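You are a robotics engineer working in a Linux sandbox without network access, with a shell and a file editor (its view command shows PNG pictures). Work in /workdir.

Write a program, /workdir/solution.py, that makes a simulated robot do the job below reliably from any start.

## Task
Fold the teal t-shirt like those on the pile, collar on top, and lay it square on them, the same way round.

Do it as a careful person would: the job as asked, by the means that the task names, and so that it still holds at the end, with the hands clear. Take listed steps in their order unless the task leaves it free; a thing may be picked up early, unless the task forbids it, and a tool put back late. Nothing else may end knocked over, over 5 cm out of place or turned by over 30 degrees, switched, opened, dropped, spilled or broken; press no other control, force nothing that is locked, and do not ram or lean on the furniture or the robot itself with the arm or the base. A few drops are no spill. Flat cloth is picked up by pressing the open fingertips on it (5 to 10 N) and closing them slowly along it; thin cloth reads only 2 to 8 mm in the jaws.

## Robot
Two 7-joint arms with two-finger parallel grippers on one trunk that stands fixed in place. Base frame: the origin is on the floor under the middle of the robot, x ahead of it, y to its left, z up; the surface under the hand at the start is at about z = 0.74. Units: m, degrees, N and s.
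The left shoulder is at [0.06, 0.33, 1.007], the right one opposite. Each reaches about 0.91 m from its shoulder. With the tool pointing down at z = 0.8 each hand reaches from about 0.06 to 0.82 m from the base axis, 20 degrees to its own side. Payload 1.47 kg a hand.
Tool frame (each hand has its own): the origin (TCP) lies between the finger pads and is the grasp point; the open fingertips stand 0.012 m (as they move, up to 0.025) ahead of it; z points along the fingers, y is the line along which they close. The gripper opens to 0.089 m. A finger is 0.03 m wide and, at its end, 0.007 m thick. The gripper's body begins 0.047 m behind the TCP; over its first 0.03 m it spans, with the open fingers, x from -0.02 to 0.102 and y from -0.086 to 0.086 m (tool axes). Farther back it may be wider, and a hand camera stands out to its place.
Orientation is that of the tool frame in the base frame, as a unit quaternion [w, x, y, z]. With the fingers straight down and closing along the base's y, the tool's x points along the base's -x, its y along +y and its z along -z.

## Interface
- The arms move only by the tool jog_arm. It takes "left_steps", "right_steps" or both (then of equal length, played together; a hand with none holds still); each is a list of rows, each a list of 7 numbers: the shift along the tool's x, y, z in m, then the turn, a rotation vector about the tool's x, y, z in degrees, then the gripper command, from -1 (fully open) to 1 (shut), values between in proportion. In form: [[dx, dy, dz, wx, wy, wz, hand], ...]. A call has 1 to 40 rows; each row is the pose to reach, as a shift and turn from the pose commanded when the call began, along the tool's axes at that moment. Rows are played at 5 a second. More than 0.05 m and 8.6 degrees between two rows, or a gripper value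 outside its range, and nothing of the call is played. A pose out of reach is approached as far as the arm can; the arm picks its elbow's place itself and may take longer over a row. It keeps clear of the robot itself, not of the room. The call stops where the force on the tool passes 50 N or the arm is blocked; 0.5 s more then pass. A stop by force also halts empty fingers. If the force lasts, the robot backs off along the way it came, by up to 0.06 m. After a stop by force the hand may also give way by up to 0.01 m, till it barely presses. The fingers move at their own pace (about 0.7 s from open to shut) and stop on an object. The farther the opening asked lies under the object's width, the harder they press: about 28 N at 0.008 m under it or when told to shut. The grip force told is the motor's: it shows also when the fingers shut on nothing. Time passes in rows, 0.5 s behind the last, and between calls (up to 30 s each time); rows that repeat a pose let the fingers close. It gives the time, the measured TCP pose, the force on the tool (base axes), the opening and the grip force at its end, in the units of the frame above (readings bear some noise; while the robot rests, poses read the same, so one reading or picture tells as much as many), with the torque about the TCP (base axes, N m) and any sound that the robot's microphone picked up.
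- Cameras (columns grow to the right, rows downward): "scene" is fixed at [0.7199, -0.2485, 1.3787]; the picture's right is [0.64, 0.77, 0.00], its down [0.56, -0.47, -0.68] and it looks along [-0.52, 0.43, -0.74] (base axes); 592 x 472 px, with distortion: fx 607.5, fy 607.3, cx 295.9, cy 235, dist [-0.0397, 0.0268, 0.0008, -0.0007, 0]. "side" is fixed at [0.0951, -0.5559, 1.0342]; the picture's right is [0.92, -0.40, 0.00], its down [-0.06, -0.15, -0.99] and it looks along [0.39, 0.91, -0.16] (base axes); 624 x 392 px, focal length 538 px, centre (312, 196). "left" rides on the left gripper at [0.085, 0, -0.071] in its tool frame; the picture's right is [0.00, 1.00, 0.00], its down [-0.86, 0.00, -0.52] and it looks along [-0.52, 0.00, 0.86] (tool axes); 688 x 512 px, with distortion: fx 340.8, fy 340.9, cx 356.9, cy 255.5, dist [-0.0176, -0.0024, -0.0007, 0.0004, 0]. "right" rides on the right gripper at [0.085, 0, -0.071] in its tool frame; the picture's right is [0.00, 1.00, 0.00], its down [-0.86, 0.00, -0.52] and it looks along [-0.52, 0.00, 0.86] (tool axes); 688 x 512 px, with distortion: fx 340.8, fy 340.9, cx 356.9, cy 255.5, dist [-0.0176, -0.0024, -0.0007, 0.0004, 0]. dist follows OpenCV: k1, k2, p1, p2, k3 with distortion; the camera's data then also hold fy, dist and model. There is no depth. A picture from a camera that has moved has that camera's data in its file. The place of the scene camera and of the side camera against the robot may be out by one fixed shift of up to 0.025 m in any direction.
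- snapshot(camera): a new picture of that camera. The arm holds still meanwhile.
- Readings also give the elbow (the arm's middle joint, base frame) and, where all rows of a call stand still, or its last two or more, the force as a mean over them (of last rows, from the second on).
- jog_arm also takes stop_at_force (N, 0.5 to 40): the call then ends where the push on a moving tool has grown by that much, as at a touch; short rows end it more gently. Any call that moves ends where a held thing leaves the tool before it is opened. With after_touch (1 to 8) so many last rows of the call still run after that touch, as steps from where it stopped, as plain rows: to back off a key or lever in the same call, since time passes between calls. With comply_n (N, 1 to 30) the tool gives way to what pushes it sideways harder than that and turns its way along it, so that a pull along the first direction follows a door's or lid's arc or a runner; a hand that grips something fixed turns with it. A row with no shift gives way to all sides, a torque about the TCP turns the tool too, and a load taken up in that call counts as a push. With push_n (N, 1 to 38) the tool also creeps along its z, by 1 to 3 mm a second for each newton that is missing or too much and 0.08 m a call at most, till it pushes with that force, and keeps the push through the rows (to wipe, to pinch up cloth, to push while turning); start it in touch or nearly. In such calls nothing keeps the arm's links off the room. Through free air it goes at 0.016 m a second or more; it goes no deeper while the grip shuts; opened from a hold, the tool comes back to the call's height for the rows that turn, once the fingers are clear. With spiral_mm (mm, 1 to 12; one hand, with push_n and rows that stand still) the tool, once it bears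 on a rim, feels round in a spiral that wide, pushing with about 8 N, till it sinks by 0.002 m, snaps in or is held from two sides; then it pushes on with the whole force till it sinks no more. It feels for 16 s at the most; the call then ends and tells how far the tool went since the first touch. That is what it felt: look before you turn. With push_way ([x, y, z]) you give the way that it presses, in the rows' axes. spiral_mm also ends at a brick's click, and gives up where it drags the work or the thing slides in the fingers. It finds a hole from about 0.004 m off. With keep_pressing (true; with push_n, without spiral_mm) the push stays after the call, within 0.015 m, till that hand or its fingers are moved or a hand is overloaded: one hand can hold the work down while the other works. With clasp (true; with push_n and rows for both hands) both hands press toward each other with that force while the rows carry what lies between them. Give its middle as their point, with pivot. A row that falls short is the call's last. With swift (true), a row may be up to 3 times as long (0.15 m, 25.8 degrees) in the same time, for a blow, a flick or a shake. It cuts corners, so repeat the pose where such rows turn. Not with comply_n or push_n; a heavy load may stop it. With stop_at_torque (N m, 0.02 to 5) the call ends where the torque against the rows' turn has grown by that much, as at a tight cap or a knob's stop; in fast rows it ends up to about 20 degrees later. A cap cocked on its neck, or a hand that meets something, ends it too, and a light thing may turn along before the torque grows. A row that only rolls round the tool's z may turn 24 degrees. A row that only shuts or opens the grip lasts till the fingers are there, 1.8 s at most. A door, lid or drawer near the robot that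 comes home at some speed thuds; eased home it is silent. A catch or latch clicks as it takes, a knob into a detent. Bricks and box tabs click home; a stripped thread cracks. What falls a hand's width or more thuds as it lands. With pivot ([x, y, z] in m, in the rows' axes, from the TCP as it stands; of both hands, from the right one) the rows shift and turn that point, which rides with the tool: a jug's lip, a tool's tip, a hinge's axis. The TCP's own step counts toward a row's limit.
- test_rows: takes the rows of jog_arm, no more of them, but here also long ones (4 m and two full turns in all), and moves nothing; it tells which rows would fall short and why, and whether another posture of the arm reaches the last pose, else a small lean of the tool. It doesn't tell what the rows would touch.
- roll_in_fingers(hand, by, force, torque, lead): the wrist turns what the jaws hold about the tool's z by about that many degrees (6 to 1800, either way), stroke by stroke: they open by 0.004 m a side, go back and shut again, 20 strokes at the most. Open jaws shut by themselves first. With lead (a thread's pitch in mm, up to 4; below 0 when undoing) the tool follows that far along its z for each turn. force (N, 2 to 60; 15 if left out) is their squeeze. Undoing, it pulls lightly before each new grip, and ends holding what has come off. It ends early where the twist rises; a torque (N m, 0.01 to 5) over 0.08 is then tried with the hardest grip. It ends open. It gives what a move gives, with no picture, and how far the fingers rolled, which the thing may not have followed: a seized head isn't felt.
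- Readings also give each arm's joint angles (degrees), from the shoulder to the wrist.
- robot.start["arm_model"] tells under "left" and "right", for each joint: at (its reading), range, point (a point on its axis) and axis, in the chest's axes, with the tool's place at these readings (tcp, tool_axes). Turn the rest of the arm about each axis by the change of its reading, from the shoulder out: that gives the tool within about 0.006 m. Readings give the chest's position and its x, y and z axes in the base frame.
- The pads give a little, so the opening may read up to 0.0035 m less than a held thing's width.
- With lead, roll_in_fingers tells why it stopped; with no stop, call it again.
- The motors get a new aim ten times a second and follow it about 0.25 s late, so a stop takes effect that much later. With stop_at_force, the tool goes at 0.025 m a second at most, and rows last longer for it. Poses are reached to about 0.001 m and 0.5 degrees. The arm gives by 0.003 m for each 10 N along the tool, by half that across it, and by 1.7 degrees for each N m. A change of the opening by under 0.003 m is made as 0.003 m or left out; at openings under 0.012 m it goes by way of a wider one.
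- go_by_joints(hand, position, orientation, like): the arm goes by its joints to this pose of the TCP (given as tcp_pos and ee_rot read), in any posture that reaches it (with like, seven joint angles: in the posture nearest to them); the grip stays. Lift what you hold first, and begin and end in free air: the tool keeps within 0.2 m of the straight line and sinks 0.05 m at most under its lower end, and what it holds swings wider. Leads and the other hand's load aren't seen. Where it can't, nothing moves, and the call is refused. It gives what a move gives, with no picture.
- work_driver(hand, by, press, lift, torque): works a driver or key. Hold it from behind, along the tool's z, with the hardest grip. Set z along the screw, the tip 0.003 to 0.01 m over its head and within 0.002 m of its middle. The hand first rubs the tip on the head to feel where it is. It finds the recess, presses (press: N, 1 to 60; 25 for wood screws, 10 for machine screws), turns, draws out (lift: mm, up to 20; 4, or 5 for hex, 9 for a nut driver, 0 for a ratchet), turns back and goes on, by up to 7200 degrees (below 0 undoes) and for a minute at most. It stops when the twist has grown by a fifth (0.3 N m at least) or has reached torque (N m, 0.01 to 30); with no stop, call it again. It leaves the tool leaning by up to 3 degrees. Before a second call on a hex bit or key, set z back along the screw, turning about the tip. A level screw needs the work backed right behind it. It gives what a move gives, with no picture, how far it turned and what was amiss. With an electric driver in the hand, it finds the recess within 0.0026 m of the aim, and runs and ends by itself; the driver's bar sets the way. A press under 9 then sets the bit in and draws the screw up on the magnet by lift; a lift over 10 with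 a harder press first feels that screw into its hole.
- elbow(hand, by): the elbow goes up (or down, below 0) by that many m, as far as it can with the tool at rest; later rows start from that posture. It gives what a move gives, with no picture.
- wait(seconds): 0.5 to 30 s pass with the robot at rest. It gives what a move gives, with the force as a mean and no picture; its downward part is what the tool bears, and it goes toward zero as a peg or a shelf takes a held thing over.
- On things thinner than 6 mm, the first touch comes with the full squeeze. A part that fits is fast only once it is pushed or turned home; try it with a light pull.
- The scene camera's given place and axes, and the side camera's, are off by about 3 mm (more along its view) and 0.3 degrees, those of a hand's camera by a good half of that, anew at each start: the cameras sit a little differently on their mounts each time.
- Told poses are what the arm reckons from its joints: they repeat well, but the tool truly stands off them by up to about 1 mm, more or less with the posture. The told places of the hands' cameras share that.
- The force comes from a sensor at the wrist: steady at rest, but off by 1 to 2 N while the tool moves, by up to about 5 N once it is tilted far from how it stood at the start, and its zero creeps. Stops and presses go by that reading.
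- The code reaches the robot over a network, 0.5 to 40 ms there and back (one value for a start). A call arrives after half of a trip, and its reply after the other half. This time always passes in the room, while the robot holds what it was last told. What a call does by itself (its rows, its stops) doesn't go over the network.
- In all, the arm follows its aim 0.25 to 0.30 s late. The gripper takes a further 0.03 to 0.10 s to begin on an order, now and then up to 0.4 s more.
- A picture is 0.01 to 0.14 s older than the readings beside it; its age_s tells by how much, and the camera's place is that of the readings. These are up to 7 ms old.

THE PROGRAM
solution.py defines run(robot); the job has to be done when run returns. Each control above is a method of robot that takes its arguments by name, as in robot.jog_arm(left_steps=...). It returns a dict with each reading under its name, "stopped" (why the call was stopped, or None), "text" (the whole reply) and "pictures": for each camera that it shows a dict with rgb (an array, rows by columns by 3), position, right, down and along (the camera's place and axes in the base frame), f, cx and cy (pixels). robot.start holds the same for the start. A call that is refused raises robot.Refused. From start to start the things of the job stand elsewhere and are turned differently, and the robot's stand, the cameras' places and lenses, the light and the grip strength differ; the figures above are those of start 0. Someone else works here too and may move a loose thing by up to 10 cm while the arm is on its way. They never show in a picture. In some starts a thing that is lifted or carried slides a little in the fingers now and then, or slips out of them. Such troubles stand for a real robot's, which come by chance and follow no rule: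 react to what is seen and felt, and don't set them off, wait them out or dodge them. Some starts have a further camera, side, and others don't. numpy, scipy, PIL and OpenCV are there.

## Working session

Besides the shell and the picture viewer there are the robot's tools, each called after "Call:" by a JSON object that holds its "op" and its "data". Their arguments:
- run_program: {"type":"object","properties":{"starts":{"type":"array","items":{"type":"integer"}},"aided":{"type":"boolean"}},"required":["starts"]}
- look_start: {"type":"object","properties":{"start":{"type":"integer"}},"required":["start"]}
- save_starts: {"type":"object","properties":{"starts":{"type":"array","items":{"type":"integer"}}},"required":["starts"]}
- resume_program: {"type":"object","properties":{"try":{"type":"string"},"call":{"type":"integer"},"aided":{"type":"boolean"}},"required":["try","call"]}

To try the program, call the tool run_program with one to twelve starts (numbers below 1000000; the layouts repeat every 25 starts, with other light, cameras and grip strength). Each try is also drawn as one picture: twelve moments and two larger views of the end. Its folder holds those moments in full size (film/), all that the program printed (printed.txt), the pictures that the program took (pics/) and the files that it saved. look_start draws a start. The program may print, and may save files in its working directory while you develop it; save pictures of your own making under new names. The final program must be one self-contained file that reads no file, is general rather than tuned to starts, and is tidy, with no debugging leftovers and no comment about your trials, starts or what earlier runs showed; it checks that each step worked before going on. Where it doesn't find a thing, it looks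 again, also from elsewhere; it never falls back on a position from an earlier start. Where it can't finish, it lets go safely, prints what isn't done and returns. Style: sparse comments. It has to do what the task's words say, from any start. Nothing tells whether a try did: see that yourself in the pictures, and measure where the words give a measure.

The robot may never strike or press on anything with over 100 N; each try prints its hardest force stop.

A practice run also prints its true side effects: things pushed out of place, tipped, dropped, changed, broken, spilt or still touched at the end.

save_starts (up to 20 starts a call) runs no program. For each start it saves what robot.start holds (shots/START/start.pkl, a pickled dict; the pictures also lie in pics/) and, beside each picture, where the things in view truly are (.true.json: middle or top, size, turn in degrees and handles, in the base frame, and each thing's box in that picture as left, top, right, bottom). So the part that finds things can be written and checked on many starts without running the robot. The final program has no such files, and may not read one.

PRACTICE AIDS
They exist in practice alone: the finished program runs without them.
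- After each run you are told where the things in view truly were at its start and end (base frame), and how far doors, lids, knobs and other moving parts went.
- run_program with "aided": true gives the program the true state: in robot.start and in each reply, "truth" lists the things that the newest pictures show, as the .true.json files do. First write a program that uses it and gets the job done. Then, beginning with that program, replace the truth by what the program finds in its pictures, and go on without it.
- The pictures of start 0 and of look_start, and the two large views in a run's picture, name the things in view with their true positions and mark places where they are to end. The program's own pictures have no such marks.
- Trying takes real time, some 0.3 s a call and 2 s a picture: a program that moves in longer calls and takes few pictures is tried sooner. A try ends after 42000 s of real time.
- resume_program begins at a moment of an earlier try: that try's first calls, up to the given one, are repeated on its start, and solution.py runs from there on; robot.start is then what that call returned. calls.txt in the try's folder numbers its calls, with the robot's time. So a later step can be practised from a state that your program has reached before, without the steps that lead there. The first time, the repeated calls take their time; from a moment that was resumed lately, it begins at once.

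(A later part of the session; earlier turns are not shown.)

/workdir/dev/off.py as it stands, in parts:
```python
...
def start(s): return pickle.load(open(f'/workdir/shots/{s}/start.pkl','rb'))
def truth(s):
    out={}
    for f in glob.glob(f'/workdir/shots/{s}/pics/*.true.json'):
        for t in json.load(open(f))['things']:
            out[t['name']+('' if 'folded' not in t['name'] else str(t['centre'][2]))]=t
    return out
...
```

View /workdir/my/s.png

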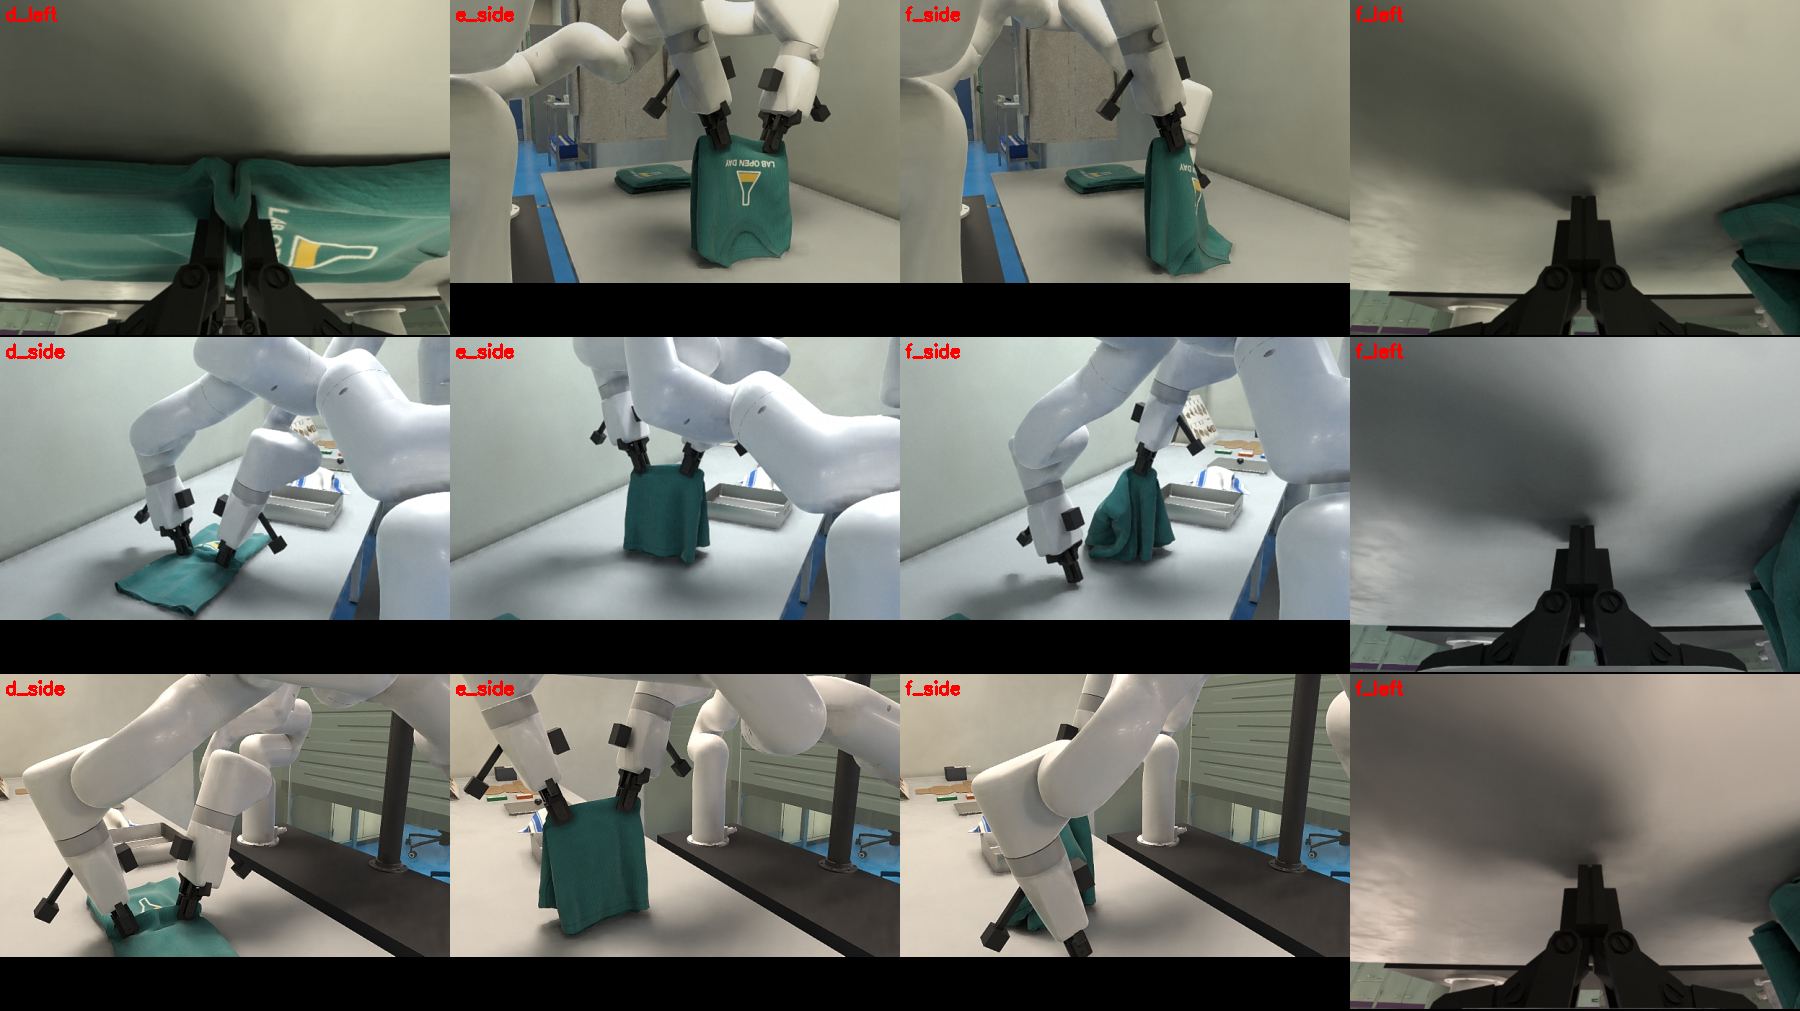

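```bash
cd /workdir; ls; ls runs dev my; cat dev/lib.py dev/common.py; cat dev/e4.py
```

```text
dev
my
pics
runs
shots
solution.py
start0
dev:
common.py
e1.py
e2.py
e3.py
e4.py
lib.py
mk.sh
off.py
sheet.py
vis.py

my:
all_left.png
all_right.png
all_scene.png
all_side.png
s.png

runs:
003_start0
004_start0
004_start4
005_start0
005_start15
005_start3
005_start4
006_start0
006_start1
006_start10
006_start15
006_start16
006_start17
006_start2
006_start20
006_start3
006_start4
006_start7
006_start8
import numpy as np, cv2, time
from scipy.spatial.transform import Rotation as Rot, Slerp

HANDS = ('left', 'right')
OPEN = 0.089

def down(yaw=0.0, lean=(0, 0, 0)):
    return Rot.from_rotvec(np.radians(lean)) * Rot.from_euler('z', yaw, degrees=True) * Rot.from_quat([0, 1, 0, 0])

def grip_cmd(w):
    return float(np.clip(1 - 2 * w / OPEN, -1, 1))

class Arms:
    def __init__(s, robot):
        s.robot = robot
        s.r = robot.start
        s.w = {h: (s.r[h + '_opening'] if s.r[h + '_opening'] > 0.012 else 0.0) for h in HANDS}
    def pos(s, h):
        return np.array(s.r[h + '_tcp_pos'], float)
    def rot(s, h):
        w, x, y, z = s.r[h + '_ee_rot']
        return Rot.from_quat([x, y, z, w])
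    def rows(s, h, poses):
        p0, r0 = s.pos(h), s.rot(h).inv()
        return [[*map(float, r0.apply(p - p0)), *map(float, np.degrees((r0 * r).as_rotvec())), grip_cmd(w)] for p, r, w in poses]
    def play(s, paths, **kw):
        n = len(next(iter(paths.values())))
        for i in range(0, n, 40):
            s.r = s.robot.jog_arm(**{h + '_steps': s.rows(h, p[i:i + 40]) for h, p in paths.items()}, **kw)
            for h, p in paths.items():
                s.w[h] = p[i:i + 40][-1][2]
            extra = [l for l in s.r['text'].split('\n') if not l.startswith(('clock', 'left_', 'right_', 'chest', 'left joints', 'right joints'))]
            if extra and 'push_n' not in kw: print('%.1f' % s.r['clock'], ' '.join(extra)[:230])
            if s.r['stopped']:
                break
        return s.r
    def plan(s, way, step=0.04, turn=7.5):
        """way: {hand: [(pos, rot, width), ...]} equal lengths; None keeps the value."""
        cur = {h: (s.pos(h), s.rot(h), s.w[h]) for h in way}
        out = {h: [] for h in way}
        for k in range(len(next(iter(way.values())))):
            nxt, n = {}, 1
            for h in way:
                p, r, w = (tuple(way[h][k]) + (None, None))[:3]
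                p0, r0, w0 = cur[h]
                nxt[h] = (p0 if p is None else np.array(p, float), r0 if r is None else r, w0 if w is None else w)
                n = max(n, int(np.ceil(np.linalg.norm(nxt[h][0] - p0) / step)), int(np.ceil(np.degrees((r0.inv() * nxt[h][1]).magnitude()) / turn)))
            for h in way:
                (p0, r0, w0), (p1, r1, w1) = cur[h], nxt[h]
                rv = (r0.inv() * r1).as_rotvec()
                for t in np.arange(1, n + 1) / n:
                    out[h].append((p0 + t * (p1 - p0), r0 * Rot.from_rotvec(t * rv), w0 + t * (w1 - w0)))
            cur = nxt
        return out
    def go(s, way, step=0.04, turn=7.5, **kw):
        return s.play(s.plan(way, step, turn), **kw)
    def say(s, tag):
        r = s.r
        print(tag, 't=%.1f' % r['clock'], *['| %s %s F%s o%.4f g%.0f' % (h[0], np.round(s.pos(h), 4), np.round(r[h + '_force'], 1), r[h + '_opening'], r[h + '_finger_force']) for h in HANDS], flush=True)
    def snap(s, *cams):
        out = []
        for c in cams:
            out.append(s.robot.snapshot(camera=c)['pictures'][c])
        return out

def Rz(d): return Rot.from_euler('z', d, degrees=True)
def vec(ang): return Rz(ang).apply([1., 0, 0])
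UP = np.array([0, 0, 1.])
TABLE = 0.74
def reach(w):
    return float(np.interp(w, [0, 0.02, 0.05, 0.07, 0.089], [0.025, 0.025, 0.0228, 0.0185, 0.012]))
def tip(p, yaw, lean=(0, 0, 0), w=0.0):
    """pose with the fingertips' middle at p; lean = horizontal vector (deg) toward which the wrist moves"""
    r = Rot.from_rotvec(np.radians(np.cross(UP, lean))) * down(yaw)
    return (np.array(p, float) - reach(w) * r.apply([0, 0, 1]), r, w)
def pinch(a, hands, n=4, force=7):
    paths = {h: [(a.pos(h), a.rot(h), w) for w in [a.w[h]] * 3 + list(np.linspace(a.w[h], 0, n + 1)[1:]) + [0]] for h in hands}
    kw = {}
    a.play(paths, push_n=force, **kw)
class Log:
    def __init__(s, a): s.a, s.t0, s.f = a, time.time(), open('log.txt', 'w')
    def __call__(s, tag):
        a = s.a; r = a.r
        print(tag, 't=%.1f [%.0f]' % (r['clock'], time.time() - s.t0), *['| %s %s F%s o%.4f g%.0f %s' % (h[0], np.round(a.pos(h), 4), np.round(r[h + '_force'], 1), r[h + '_opening'], r[h + '_finger_force'], np.round(r[h + '_joint angles']).astype(int)) for h in HANDS], file=s.f, flush=True)
        extra = [l for l in r['text'].split('\n') if not l.startswith(('clock', 'left_', 'right_', 'chest', 'left joints', 'right joints'))]
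        if extra: print('     ', extra, file=s.f, flush=True)
    def pic(s, tag, *cams):
        for c in cams:
            r = s.a.robot.snapshot(camera=c); p = r['pictures'][c]
            cv2.imwrite(f'{tag}_{c}.png', p['rgb'][:, :, ::-1])
            import json
            json.dump({k: np.asarray(v).tolist() for k, v in p.items() if k != 'rgb'}, open(f'{tag}_{c}.json', 'w'))
        for t in r.get('truth', []):
            if t['name'] == 'teal t-shirt': print('   truth', tag, {k: t[k] for k in ('centre', 'top_z', 'own_corners', 'neck')}, file=s.f, flush=True)

IDS = {(0.502,0.006):0,(0.495,-0.017):1,(0.443,0.012):2,(0.462,-0.003):3,(0.431,0.027):4,(0.498,0.025):7,(0.49,0.007):8,(0.486,0.007):10,(0.491,-0.002):15,(0.494,0.012):16,(0.501,-0.014):17,(0.468,-0.003):20}
VAR = {0: dict(VV=0.095, W3=0.04), 1: dict(VV=0.095, W3=0.06), 2: dict(VV=0.095, W3=0.085, B=0.11),
       3: dict(VV=0.088, W3=0.04), 4: dict(VV=0.088, W3=0.06, B=0.11), 7: dict(VV=0.088, W3=0.085),
       8: dict(VV=0.095, VH=0.078, W3=0.05), 10: dict(VV=0.095, VH=0.078, W3=0.075, B=0.11),
       15: dict(VV=0.095, two=1, W3=0.06), 16: dict(VV=0.088, two=1, W3=0.06), 17: dict(VV=0.095, two=1, W3=0.08, B=0.11), 20: dict(VV=0.095, VH=0.078, two=1, W3=0.07)}
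def run(robot):
    a = Arms(robot); log = Log(a)
    T = [t for t in robot.start['truth'] if t['name'] == 'teal t-shirt'][0]
    PL = max([t for t in robot.start['truth'] if 'folded' in t['name']], key=lambda t: t['centre'][2])
    V = VAR[IDS[tuple(T['centre'][:2])]]
    c = np.array(T['own_corners']); hem = (c[0] + c[1]) / 2; u = np.array(T['neck']) - hem; u[2] = 0; u /= np.linalg.norm(u)
    v = np.array([-u[1], u[0], 0])
    P = lambda uu, vv, z: np.array([*(hem + uu * u + vv * v)[:2], z])
    W = 0.05
    VV = V['VV']; VH = V.get('VH', VV)
    pl, pr = P(0.02, -VH, 0.747), P(0.40, -VV, 0.747)
    yaw = np.degrees(np.arctan2(*(pr - pl)[1::-1]))
    a.go({'left': [((0.35, 0.15, 1.0), down(90), W), ((0.30, 0.05, 0.90), down(180 + yaw)), tip(pl + 0.05 * UP, 180 + yaw, w=W)],
          'right': [((0.55, -0.2, 1.0), down(0), W), tip(pr + 0.1 * UP, yaw, w=W), tip(pr + 0.05 * UP, yaw, w=W)]}, step=0.045, turn=8.4)
    a.go({'left': [tip(pl, 180 + yaw, w=W)], 'right': [tip(pr, yaw, w=W)]}, step=0.02)
    pinch(a, HANDS)
    log('pinched')
    half = 0.19
    def line(cx, cy, z, ang, tilt=0, w=0):
        d = vec(ang); c = np.array([cx, cy, TABLE + z]); n = vec(ang + 90)
        return {'left': tip(c - half * d, 180 + ang, tilt * n, w), 'right': tip(c + half * d, ang, tilt * n, w)}
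    def run_line(L, **k):
        L = [line(*l) for l in L]
        a.go({h: [l[h] for l in L] for h in HANDS}, **k)
    c = (pl + pr) / 2
    sk = np.degrees((VV - VH) / 0.38)
    A = -90 - sk
    run_line([(c[0], c[1] + 0.01, 0.09, yaw), (c[0] - 0.02, c[1] + 0.04, 0.2, yaw), (0.45, -0.03, 0.29, -15), (0.45, -0.02, 0.35, -30), (0.47, -0.01, 0.36, -45), (0.50, 0, 0.36, -60), (0.55, 0, 0.36, -75, -10), (0.62, 0, 0.36, A, -20), (0.71, 0, 0.35, A, -30)], step=0.035)
    log('hanging')
    x1 = 0.39
    run_line([(0.71, 0, 0.335, A, -30), (0.56, 0, 0.16, A, -25), (x1 + 0.02, 0, 0.02, A, -15), (x1, 0, 0.008, A, -15)], step=0.025)
    log('down')
    run_line([(x1, 0, 0.01, A, -15, 0.025), (x1 - 0.035, 0, 0.025, A, -10, 0.025), (x1 - 0.02, 0, 0.1, A, 0, W), (0.46, 0, 0.3, -90, 0, W)], step=0.04)
    log.pic('a', 'left', 'right')
    vm = (VV + VH) / 2
    x2 = x1 - 0.02 + 2 * vm - 0.003
    A = -90 + sk
    run_line([(x2, 0, 0.06, A, 0, W)], step=0.045)
    run_line([(x2, 0, 0.009, A, 0, W)], step=0.02)
    pinch(a, HANDS)
    log('pinched2')
    H, B = 0.15, V.get('B', 0.135)
    run_line([(x2 - 0.01, 0, 0.035, A), (x2 - 0.045, 0, 0.09, A), (x2 - 0.09, 0, H - 0.012, A), (x2 - B, 0, H, A), (x2 - B, 0, H, A)], step=0.02)
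    log.pic('b', 'side')
    e = x2 + 0.015 + (0.135 - B)
    run_line([(x2 - B + 0.015, 0, H - 0.018, A), (x2 - 0.04, 0, 0.06, A, 10), (e - 0.015, 0, 0.018, A, 15), (e, 0, 0.008, A, 15)], step=0.02)
    log('down2')
    run_line([(e, 0, 0.01, A, 15, 0.025), (e + 0.035, 0, 0.025, A, 10, 0.025), (e + 0.02, 0, 0.1, A, 0, W), (0.48, 0, 0.3, -90, 0, W)], step=0.04)
    log.pic('c', 'left', 'right', 'side')
    xm, ym = e + 0.02 - vm + 0.002, 0.21 - 0.213
    W3 = V['W3']
    X, Y = np.array([1., 0, 0]), np.array([0, 1., 0])
    if V.get('two'):
        L = 20; s = 0.052
        def pair(y, z, w, tilt=0, sl=s):
            return {'left': tip((xm + sl, y, TABLE + z), 180, L * X + tilt * Y, w), 'right': tip((xm - s, y, TABLE + z), 0, -L * X + tilt * Y, w)}
        def run_pair(Ls, **k):
            Ls = [pair(*l) for l in Ls]
            a.go({h: [l[h] for l in Ls] for h in HANDS}, **k)
        a.go({'left': [tip((xm + s, 0.12, 0.93), 150, 10 * X, W3)], 'right': [tip((xm - s, -0.12, 0.93), -30, -10 * X, W3)]}, step=0.045, turn=8.4)
        run_pair([(ym, 0.08, W3)], step=0.04, turn=8.4)
        run_pair([(ym, 0.018, W3)], step=0.02)
        log('low3')
        pinch(a, HANDS)
        log('pinched3')
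        log.pic('d', 'left', 'side')
        run_pair([(ym, 0.12, 0), (ym - 0.06, 0.22, 0), (ym - 0.11, 0.22, 0)], step=0.025)
        log.pic('e', 'side')
        run_pair([(ym - 0.11, 0.19, 0), (ym + 0.09, 0.025, 0), (ym + 0.11, 0.014, 0)], step=0.02)
        log('down3')
        yf = ym + 0.11
        a.go({'left': [tip((xm + s, yf, TABLE + 0.014), 180, L * X, 0.03), tip((xm, yf, TABLE + 0.010), 180, L * X, 0.03)]}, step=0.015)
        a.go({'left': [(None, None, 0.0)] * 3})
        log('regrip')
        log.pic('f', 'left', 'side')
        a.go({'right': [(None, None, 0.03), (a.pos('right') + (-0.05, 0, 0.05),), ((0.33, -0.2, 0.95), down(0))]}, step=0.04)
        a.go({'left': [tip((xm, yf - 0.08, 0.87), 180, L * X), tip((xm, yf - 0.16, 1.0), 180, L * X)]}, step=0.02)
        Y0, lean0 = 270, L
    else:
        a.go({'left': [((xm, 0.1, 0.95), down(45), W3), tip((xm, ym, 0.81), 0, w=W3)], 'right': [((0.35, -0.3, 1.0),), ((0.35, -0.35, 1.1),)]}, step=0.045, turn=8.4)
        a.go({'left': [tip((xm, ym, 0.752), 0, w=W3)]}, step=0.02)
        pinch(a, ['left'], force=8)
        log('pinched3')
        log.pic('d', 'left', 'side')
        a.go({'left': [tip((xm, ym, 1.0), 0)]}, step=0.02)
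        Y0, lean0 = 90, 0
    log.pic('g', 'side')
    log('hang')
    py = PL['yaw'] + 90; pu = vec(py); pv = vec(py + 90); pc = np.array([*PL['centre'][:2], 0.782])
    def at(uu, z, tilt, w=0):
        return tip(pc + uu * pu + z * UP, Y0 + py, -tilt * pu + lean0 * pv, w)
    a.go({'left': [tip((xm + 0.05, 0.15, 1.03), Y0 - 45, lean0 * vec(45)), at(0.15, 0.24, 20)]}, step=0.03)
    log('over')
    a.go({'left': [at(0.15, 0.19, 20), at(0.10, 0.175, 20), at(0.0, 0.10, 15)]}, step=0.02)
    log.pic('h', 'side')
    end = -0.115 + W3 / 2 - 0.003
    a.go({'left': [at(end + 0.02, 0.025, 10), at(end, 0.012, 10)]}, step=0.02)
    log('laid')
    a.go({'left': [at(end, 0.014, 10, 0.035), at(end - 0.05, 0.025, 5, 0.035), at(end - 0.04, 0.08, 0, 0.05), at(-0.05, 0.2, 0, OPEN)]}, step=0.025)
    a.go({'left': [(pc + 0.2 * UP + 0.03 * pv * (1 if Y0 == 90 else -1), down(Y0 + py))]}, step=0.045)
    log.pic('i', 'side', 'left')
    log('end')
```

```bash
cd /workdir; cat dev/vis.py dev/off.py dev/sheet.py dev/mk.sh; cat shots/0/pics/*right*.true.json 2>/dev/null | head -80; ls shots/0 shots/0/pics
```

```text
RES = 0.002
X0, X1, Y0, Y1 = 0.10, 0.96, -0.60, 0.86
GX, GY = np.meshgrid(np.arange(X1, X0, -RES), np.arange(Y1, Y0, -RES), indexing='ij')

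def project(pic, pts):
    d = np.asarray(pts, float) - pic['position']
    z = d @ np.asarray(pic['along'])
    ok = z > 0.02
    z = np.where(ok, z, 1.0)
    x, y = d @ np.asarray(pic['right']) / z, d @ np.asarray(pic['down']) / z
    r2 = x * x + y * y
    ok &= r2 < 2.5
    k1, k2, p1, p2, k3 = pic.get('dist', np.zeros(5))
    g = 1 + r2 * (k1 + r2 * (k2 + r2 * k3))
    u = pic['cx'] + pic['f'] * (x * g + 2 * p1 * x * y + p2 * (r2 + 2 * x * x))
    v = pic['cy'] + pic.get('fy', pic['f']) * (y * g + p1 * (r2 + 2 * y * y) + 2 * p2 * x * y)
    return np.where(ok, u, -1e4), np.where(ok, v, -1e4)

def top_view(pic, img, z):
    u, v = project(pic, np.dstack([GX, GY, np.full_like(GX, z)]))
    return cv2.remap(img, u.astype(np.float32), v.astype(np.float32), cv2.INTER_LINEAR, borderValue=0)
import pickle, json, glob, sys, os
exec(open('/workdir/dev/lib.py').read()); exec(open('/workdir/dev/vis.py').read())
def start(s): return pickle.load(open(f'/workdir/shots/{s}/start.pkl','rb'))
def truth(s):
    out={}
    for f in glob.glob(f'/workdir/shots/{s}/pics/*.true.json'):
        for t in json.load(open(f))['things']:
            out[t['name']+('' if 'folded' not in t['name'] else str(t['centre'][2]))]=t
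    return out
def loadpic(f):
    p={k:(np.array(v) if isinstance(v,list) else v) for k,v in json.load(open(f[:-4]+'.json')).items()}
    p['rgb']=np.ascontiguousarray(cv2.imread(f)[:,:,::-1]); return p
def rect(f,z=0.745,box=(0.15,0.75,-0.35,0.35),scale=1500,grid=0.05):
    p=loadpic(f) if isinstance(f,str) else f
    gx,gy=np.meshgrid(np.arange(box[1],box[0],-1/scale),np.arange(box[3],box[2],-1/scale),indexing='ij')
    u,v=project(p,np.dstack([gx,gy,np.full_like(gx,z)]))
    im=cv2.remap(p['rgb'],u.astype(np.float32),v.astype(np.float32),cv2.INTER_CUBIC)[:,:,::-1].copy()
    for x in np.arange(np.ceil(box[0]/grid)*grid,box[1],grid):
        r=int((box[1]-x)*scale); cv2.putText(im,'%.2f'%x,(0,r),0,0.45,(0,0,255))
        for y in np.arange(np.ceil(box[2]/grid)*grid,box[3],grid):
            c=int((box[3]-y)*scale); cv2.drawMarker(im,(c,r),(0,0,255),cv2.MARKER_CROSS,7)
    for y in np.arange(np.ceil(box[2]/grid)*grid,box[3],grid):
        cv2.putText(im,'%.2f'%y,(int((box[3]-y)*scale)-15,12),0,0.45,(0,0,255))
    return im
import sys,cv2,numpy as np,glob,os
def sheet(files,out,cols=3,w=640):
    ims=[]
    for f in files:
        im=cv2.imread(f); h=int(w*0.75)
        s=min(w/im.shape[1],h/im.shape[0]); im=cv2.resize(im,None,fx=s,fy=s,interpolation=cv2.INTER_AREA)
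        c=np.zeros((h,w,3),np.uint8); c[:im.shape[0],:im.shape[1]]=im[:h,:w]
        cv2.putText(c,os.path.basename(f)[:-4],(5,20),0,0.6,(0,0,255),2); ims.append(c)
    while len(ims)%cols: ims.append(np.zeros_like(ims[0]))
    cv2.imwrite(out,np.vstack([np.hstack(ims[i:i+cols]) for i in range(0,len(ims),cols)]))
if __name__=='__main__':
    sheet(sys.argv[4:],sys.argv[1],int(sys.argv[2]),int(sys.argv[3]))
#!/bin/bash
cd /workdir; cat "$@" > solution.py
{"time_s": 0.0, "things": [{"name": "teal t-shirt", "centre": [0.502, 0.006, 0.742], "corners": [[0.267, -0.156, 0.742], [0.611, -0.249, 0.743], [0.622, 0.255, 0.743], [0.274, 0.177, 0.742]], "top_z": 0.749, "own_corners": [[0.274, 0.177, 0.742], [0.267, -0.156, 0.742], [0.611, -0.249, 0.743], [0.622, 0.255, 0.743]], "lies_open": 1.0, "neck": [0.705, 0.001, 0.742], "box": [256, 21, 636, 348]}, {"name": "folded teal t-shirt", "centre": [0.401, 0.39, 0.771], "size": [0.189, 0.229, 0.021], "yaw": -115.0, "tilt": 0, "foot_top_z": [0.761, 0.782], "box": [663, 142, 721, 242]}, {"name": "folded teal t-shirt", "centre": [0.4, 0.399, 0.75], "size": [0.189, 0.229, 0.021], "yaw": -117.0, "tilt": 0, "foot_top_z": [0.738, 0.762], "box": [658, 127, 721, 245]}, {"name": "steriliser tin", "centre": [0.413, -0.405, 0.765], "size": [0.2, 0.245, 0.05], "yaw": -90.0, "tilt": 0, "foot_top_z": [0.74, 0.79], "box": [-7, 47, 213, 271]}]}shots/0:
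pics
start.pkl

shots/0/pics:
000_left.json
000_left.png
000_left.true.json
000_right.json
000_right.png
000_right.true.json
000_scene.json
000_scene.png
000_scene.true.json
000_side.json
000_side.png
000_side.true.json
```

View /workdir/start0/pics/000_scene.png

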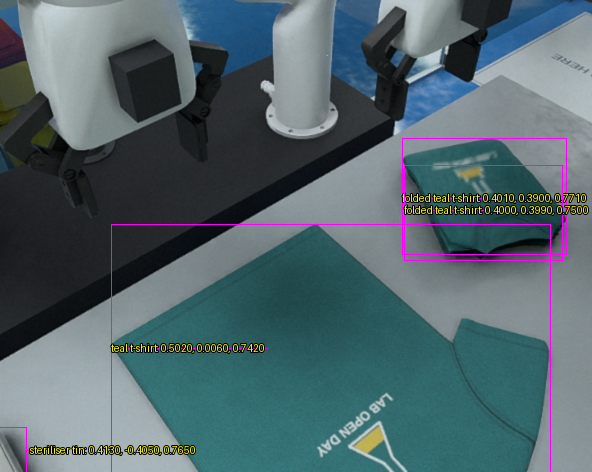

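```bash
cd /workdir; ls runs/006_start16 runs/006_start16/film; cat runs/006_start16/log.txt | cut -c1-330; cat runs/006_start16/printed.txt
```

```text
runs/006_start16:
a_left.json
a_left.png
a_right.json
a_right.png
b_side.json
b_side.png
c_left.json
c_left.png
c_right.json
c_right.png
c_side.json
c_side.png
calls.txt
d_left.json
d_left.png
d_side.json
d_side.png
e_side.json
e_side.png
f_left.json
f_left.png
f_side.json
f_side.png
film
film.png
g_side.json
g_side.png
h_side.json
h_side.png
i_left.json
i_left.png
i_side.json
i_side.png
log.txt
pics
printed.txt
solution.py

runs/006_start16/film:
00_0s.png
01_5s.png
02_15s.png
03_28s.png
04_39s.png
05_46s.png
06_52s.png
07_58s.png
08_66s.png
09_81s.png
10_86s.png
11_87s.png
pinched t=14.7 [164] | l [ 0.272  -0.0428  0.7677] F[0.7 0.1 7. ] o0.0059 g7 [ 51  14   9 138  -5  28  55] | r [ 0.6478 -0.1013  0.7673] F[-0.7  0.2  6.9] o0.0052 g6 [  35   47  -18   85   17   51 -160]
hanging t=21.0 [269] | l [0.6979 0.1913 1.106 ] F[ 0.4 -0.5  0.4] o0.0049 g4 [ 41  15 -31  89   1  49 -78] | r [ 0.6957 -0.1913  1.1073] F[-0.4  1.  -0.5] o0.0049 g4 [ 43  14 -32  90   1  48 -78]
down t=25.7 [341] | l [0.3844 0.1895 0.7719] F[ 0.5 -0.2  1.6] o0.0052 g4 [ 43   0 -25 161 -45   6 -27] | r [ 0.3834 -0.1903  0.7725] F[0.4 0.5 0.8] o0.0049 g5 [ 44   0 -25 161 -45   7 -28]
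   truth a {'centre': [0.49, -0.02, 0.745], 'top_z': 0.759, 'own_corners': [[0.618, 0.214, 0.746], [0.434, 0.208, 0.741], [0.519, -0.13, 0.741], [0.701, -0.121, 0.741]], 'neck': [0.459, -0.22, 0.742]}
pinched2 t=39.5 [507] | l [0.5454 0.1893 0.7673] F[ 0.1 -0.9  6.7] o0.0036 g28 [ 43  28 -27 120  21  36 -89] | r [ 0.5446 -0.1879  0.7672] F[-0.8  0.4  7. ] o0.0049 g7 [ 44  28 -28 120  22  36 -89]
   truth b {'centre': [0.418, -0.021, 0.804], 'top_z': 0.905, 'own_corners': [[0.414, 0.212, 0.846], [0.443, 0.208, 0.742], [0.534, -0.129, 0.741], [0.443, -0.131, 0.75]], 'neck': [0.41, -0.221, 0.82]}
down2 t=45.7 [596] | l [0.5645 0.19   0.7726] F[ 0.  -0.1  0.8] o0.0036 g28 [ 37  39 -28  98  23  64 -91] | r [ 0.5646 -0.1884  0.7724] F[-0.1  0.6  0.7] o0.0043 g7 [ 38  40 -29  98  24  64 -92]
   truth c {'centre': [0.488, -0.02, 0.748], 'top_z': 0.763, 'own_corners': [[0.518, 0.212, 0.742], [0.45, 0.207, 0.741], [0.545, -0.125, 0.741], [0.456, -0.129, 0.745]], 'neck': [0.494, -0.217, 0.742]}
low3 t=53.6 [618] | l [ 0.5512 -0.0027  0.7777] F[-0.2 -0.1  0.2] o0.0605 g0 [ 49  56 -31  70  35  81  14] | r [ 0.4339 -0.0025  0.7778] F[-0.3  0.1 -0.1] o0.0596 g0 [  72   21  -28  135  -20   14 -115]
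pinched3 t=57.6 [707] | l [ 0.5491 -0.0038  0.7725] F[-0.5  0.4  7.5] o0.0072 g24 [ 50  56 -31  70  34  80  14] | r [ 4.377e-01 -3.000e-04  7.723e-01] F[-0.6 -0.4  6.3] o0.0065 g22 [  70   22  -27  134  -19   12 -116]
   truth d {'centre': [0.491, -0.013, 0.748], 'top_z': 0.77, 'own_corners': [[0.531, 0.185, 0.742], [0.461, 0.184, 0.741], [0.545, -0.101, 0.741], [0.456, -0.101, 0.745]], 'neck': [0.491, -0.19, 0.742]}
   truth e {'centre': [0.491, -0.053, 0.849], 'top_z': 0.957, 'own_corners': [[0.554, -0.046, 0.743], [0.449, -0.054, 0.742], [0.5, -0.036, 0.802], [0.482, -0.064, 0.778]], 'neck': [0.49, -0.085, 0.745]}
down3 t=61.2 [784] | l [ 0.5509 -0.049   0.9554] F[-1.6 -0.2 -0.3] o0.0068 g23 [ 37  64 -23  20  32 115  32] | r [ 0.4306 -0.0672  0.9578] F[ 1.6  0.5 -0.8] o0.0065 g22 [  69  -14  -28  136  -28   44 -120]
      ['left hand out of reach, approached as far as the arm can: row 1 (row 1: the arm is stretched; short by 0.015 m and 0.0 degrees)']
regrip t=67.1 [864] | l [0.5016 0.1079 0.7719] F[-0.2 -0.1 -0.1] o0.0000 g23 [ 48  38 -29 102  27  67   6] | r [ 0.43   -0.0674  0.9576] F[-0.4 -0.1 -0.6] o0.0059 g22 [  69  -14  -28  136  -28   44 -120]
   truth f {'centre': [0.465, -0.063, 0.826], 'top_z': 0.953, 'own_corners': [[0.537, -0.016, 0.745], [0.434, -0.072, 0.741], [0.468, -0.068, 0.788], [0.478, -0.068, 0.741]], 'neck': [0.455, -0.112, 0.742]}
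   truth g {'centre': [0.435, -0.033, 0.762], 'top_z': 0.797, 'own_corners': [[0.538, -0.016, 0.744], [0.433, -0.07, 0.741], [0.452, -0.071, 0.755], [0.477, -0.07, 0.741]], 'neck': [0.459, -0.13, 0.742]}
hang t=73.5 [883] | l [ 0.5005 -0.0542  1.0228] F[ 0.   0.  -0.3] o0.0000 g23 [ 46  45 -24  43  27 111  32] | r [ 0.3301 -0.1997  0.9509] F[-0.1 -0.1  0.2] o0.0301 g0 [  65  -40  -34  148  -23   68 -133]
over t=77.4 [885] | l [0.6486 0.3998 1.0434] F[0.1 0.1 0. ] o0.0000 g22 [ 26  20 -51  92  45  73  47] | r [ 0.3302 -0.1998  0.9509] F[0.2 0.2 0.1] o0.0301 g0 [  65  -40  -34  149  -23   68 -133]
   truth h {'centre': [0.435, -0.033, 0.762], 'top_z': 0.797, 'own_corners': [[0.538, -0.016, 0.744], [0.433, -0.07, 0.741], [0.452, -0.071, 0.755], [0.477, -0.07, 0.741]], 'neck': [0.459, -0.13, 0.742]}
laid t=82.6 [889] | l [0.4177 0.4313 0.8166] F[ 0.2 -0.1  0.3] o0.0000 g23 [ 30   0 -56 146  34  42  29] | r [ 0.3302 -0.1996  0.9509] F[0.  0.2 0.1] o0.0301 g0 [  65  -40  -34  148  -23   68 -133]
   truth i {'centre': [0.435, -0.033, 0.762], 'top_z': 0.797, 'own_corners': [[0.538, -0.016, 0.744], [0.433, -0.07, 0.741], [0.452, -0.071, 0.755], [0.477, -0.07, 0.741]], 'neck': [0.459, -0.13, 0.742]}
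end t=86.8 [893] | l [0.5038 0.383  0.9823] F[0.3 0.5 0. ] o0.0887 g0 [ 31  -6 -36 120  -4  65  78] | r [ 0.3302 -0.1997  0.9509] F[-0.1  0.1  0.2] o0.0301 g0 [  65  -40  -34  148  -23   68 -133]
60.3 left hand out of reach, approached as far as the arm can: row 9 (row 9: the arm is stretched; short by 0.003 m and 0.0 degrees)
61.2 left hand out of reach, approached as far as the arm can: row 1 (row 1: the arm is stretched; short by 0.015 m and 0.0 degrees)
```

```bash
cd /workdir; cat > /tmp/a.py <<'E'
exec(open('/workdir/dev/off.py').read())
np.set_printoptions(precision=3,suppress=True,linewidth=200)
s=start(0); m=s['arm_model']['right']
print(m.keys() if isinstance(m,dict) else type(m))
print(json.dumps(m,default=lambda o:np.asarray(o).tolist())[:1800])
S=np.array([0.06,-0.33,1.007])
for i in range(25):
    T=truth(i); P=max([t for k,t in T.items() if 'folded' in k],key=lambda t:t['centre'][2])
    a=np.radians(P['yaw']+90); u=np.array([np.cos(a),np.sin(a),0]); v=np.array([-u[1],u[0],0]); c=np.array(P['centre']); c[2]=0.79
    tin=[t for k,t in T.items() if 'folded' not in k and k!='teal t-shirt']
    print(i,c[:2],P['yaw']+90,'nearR %.3f farR-hang %.3f'%(np.linalg.norm(c-0.11*u-0.075*v-S),np.linalg.norm(c+0.115*u-0.075*v+[0,0,0.22]-S)),'shirt',T['teal t-shirt']['centre'][:2],[(t['name'][:6],t['centre'][:2],t['yaw']) for t in tin])
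E
python3 /tmp/a.py
```

```text
dict_keys(['at', 'range', 'point', 'axis', 'slides', 'tcp', 'tool_axes'])
{"at": [51.54, -18.13, -13.72, 116.38, -4.27, 81.32, -140.84], "range": [[-175.0, 175.0], [-116.0, 118.0], [-175.0, 175.0], [-3.0, 181.0], [-175.0, 175.0], [-95.0, 178.0], [-175.0, 175.0]], "point": [[0.06, -0.33, 0.0], [0.06, -0.33, 0.0], [0.0033, -0.4014, 0.2784], [0.0432, -0.3712, 0.2943], [0.3185, -0.1546, 0.3189], [0.3185, -0.1546, 0.3189], [0.3774, -0.1067, 0.2218]], "axis": [[0.0, 0.0, 1.0], [-0.7831, 0.622, 0.0], [-0.1936, -0.2437, 0.9503], [-0.6206, 0.7807, 0.0738], [0.7668, 0.6238, -0.1514], [-0.6311, 0.7757, 0.0002], [-0.0006, -0.0002, -1.0]], "slides": [false, false, false, false, false, false, false], "tcp": [0.3773, -0.1067, 0.072], "tool_axes": [[-1.0, 0.0006, 0.0006], [0.0006, 1.0, -0.0002], [-0.0006, -0.0002, -1.0]]}
0 [0.401 0.39 ] -25.0 nearR 0.761 farR-hang 0.732 shirt [0.502, 0.006] [('steril', [0.413, -0.405], -90.0)]
1 [0.483 0.467] 11.0 nearR 0.806 farR-hang 0.926 shirt [0.495, -0.017] [('steril', [0.413, -0.405], -90.0)]
2 [0.475 0.408] 17.0 nearR 0.748 farR-hang 0.888 shirt [0.443, 0.012] [('steril', [0.413, -0.405], -90.0)]
3 [0.417 0.463] -18.0 nearR 0.819 farR-hang 0.817 shirt [0.462, -0.003] [('steril', [0.413, -0.405], -90.0)]
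4 [0.538 0.421] 5.0 nearR 0.795 farR-hang 0.911 shirt [0.431, 0.027] [('steril', [0.413, -0.405], -90.0)]
5 [0.559 0.553] -27.0 nearR 0.965 farR-hang 0.952 shirt [0.468, 0.104] [('steril', [0.413, -0.305], -90.0)]
6 [0.444 0.34 ] -31.0 nearR 0.741 farR-hang 0.704 shirt [0.507, -0.084] [('steril', [0.413, -0.505], -90.0)]
7 [0.53  0.422] -14.0 nearR 0.815 farR-hang 0.861 shirt [0.498, 0.025] [('steril', [0.413, -0.405], -90.0)]
8 [0.449 0.454] 4.0 nearR 0.787 farR-hang 0.879 shirt [0.49, 0.007] [('steril', [0.413, -0.405], -90.0)]
9 [0.422 0.32 ] 2.0 nearR 0.662 farR-hang 0.752 shirt [0.536, -0.105] [('steril', [0.463, -0.505], -90.0)]
10 [0.492 0.434] -23.0 nearR 0.826 farR-hang 0.825 shirt [0.486, 0.007] [('steril', [0.413, -0.405], -90.0)]
11 [0.373 0.534] -7.0 nearR 0.854 farR-hang 0.881 shirt [0.467, 0.108] [('steril', [0.413, -0.305], -90.0)]Traceback (most recent call last):
  File "/tmp/a.py", line 8, in <module>
    T=truth(i); P=max([t for k,t in T.items() if 'folded' in k],key=lambda t:t['centre'][2])
                  ~~~^^^^^^^^^^^^^^^^^^^^^^^^^^^^^^^^^^^^^^^^^^^^^^^^^^^^^^^^^^^^^^^^^^^^^^^
ValueError: max() iterable argument is empty
```

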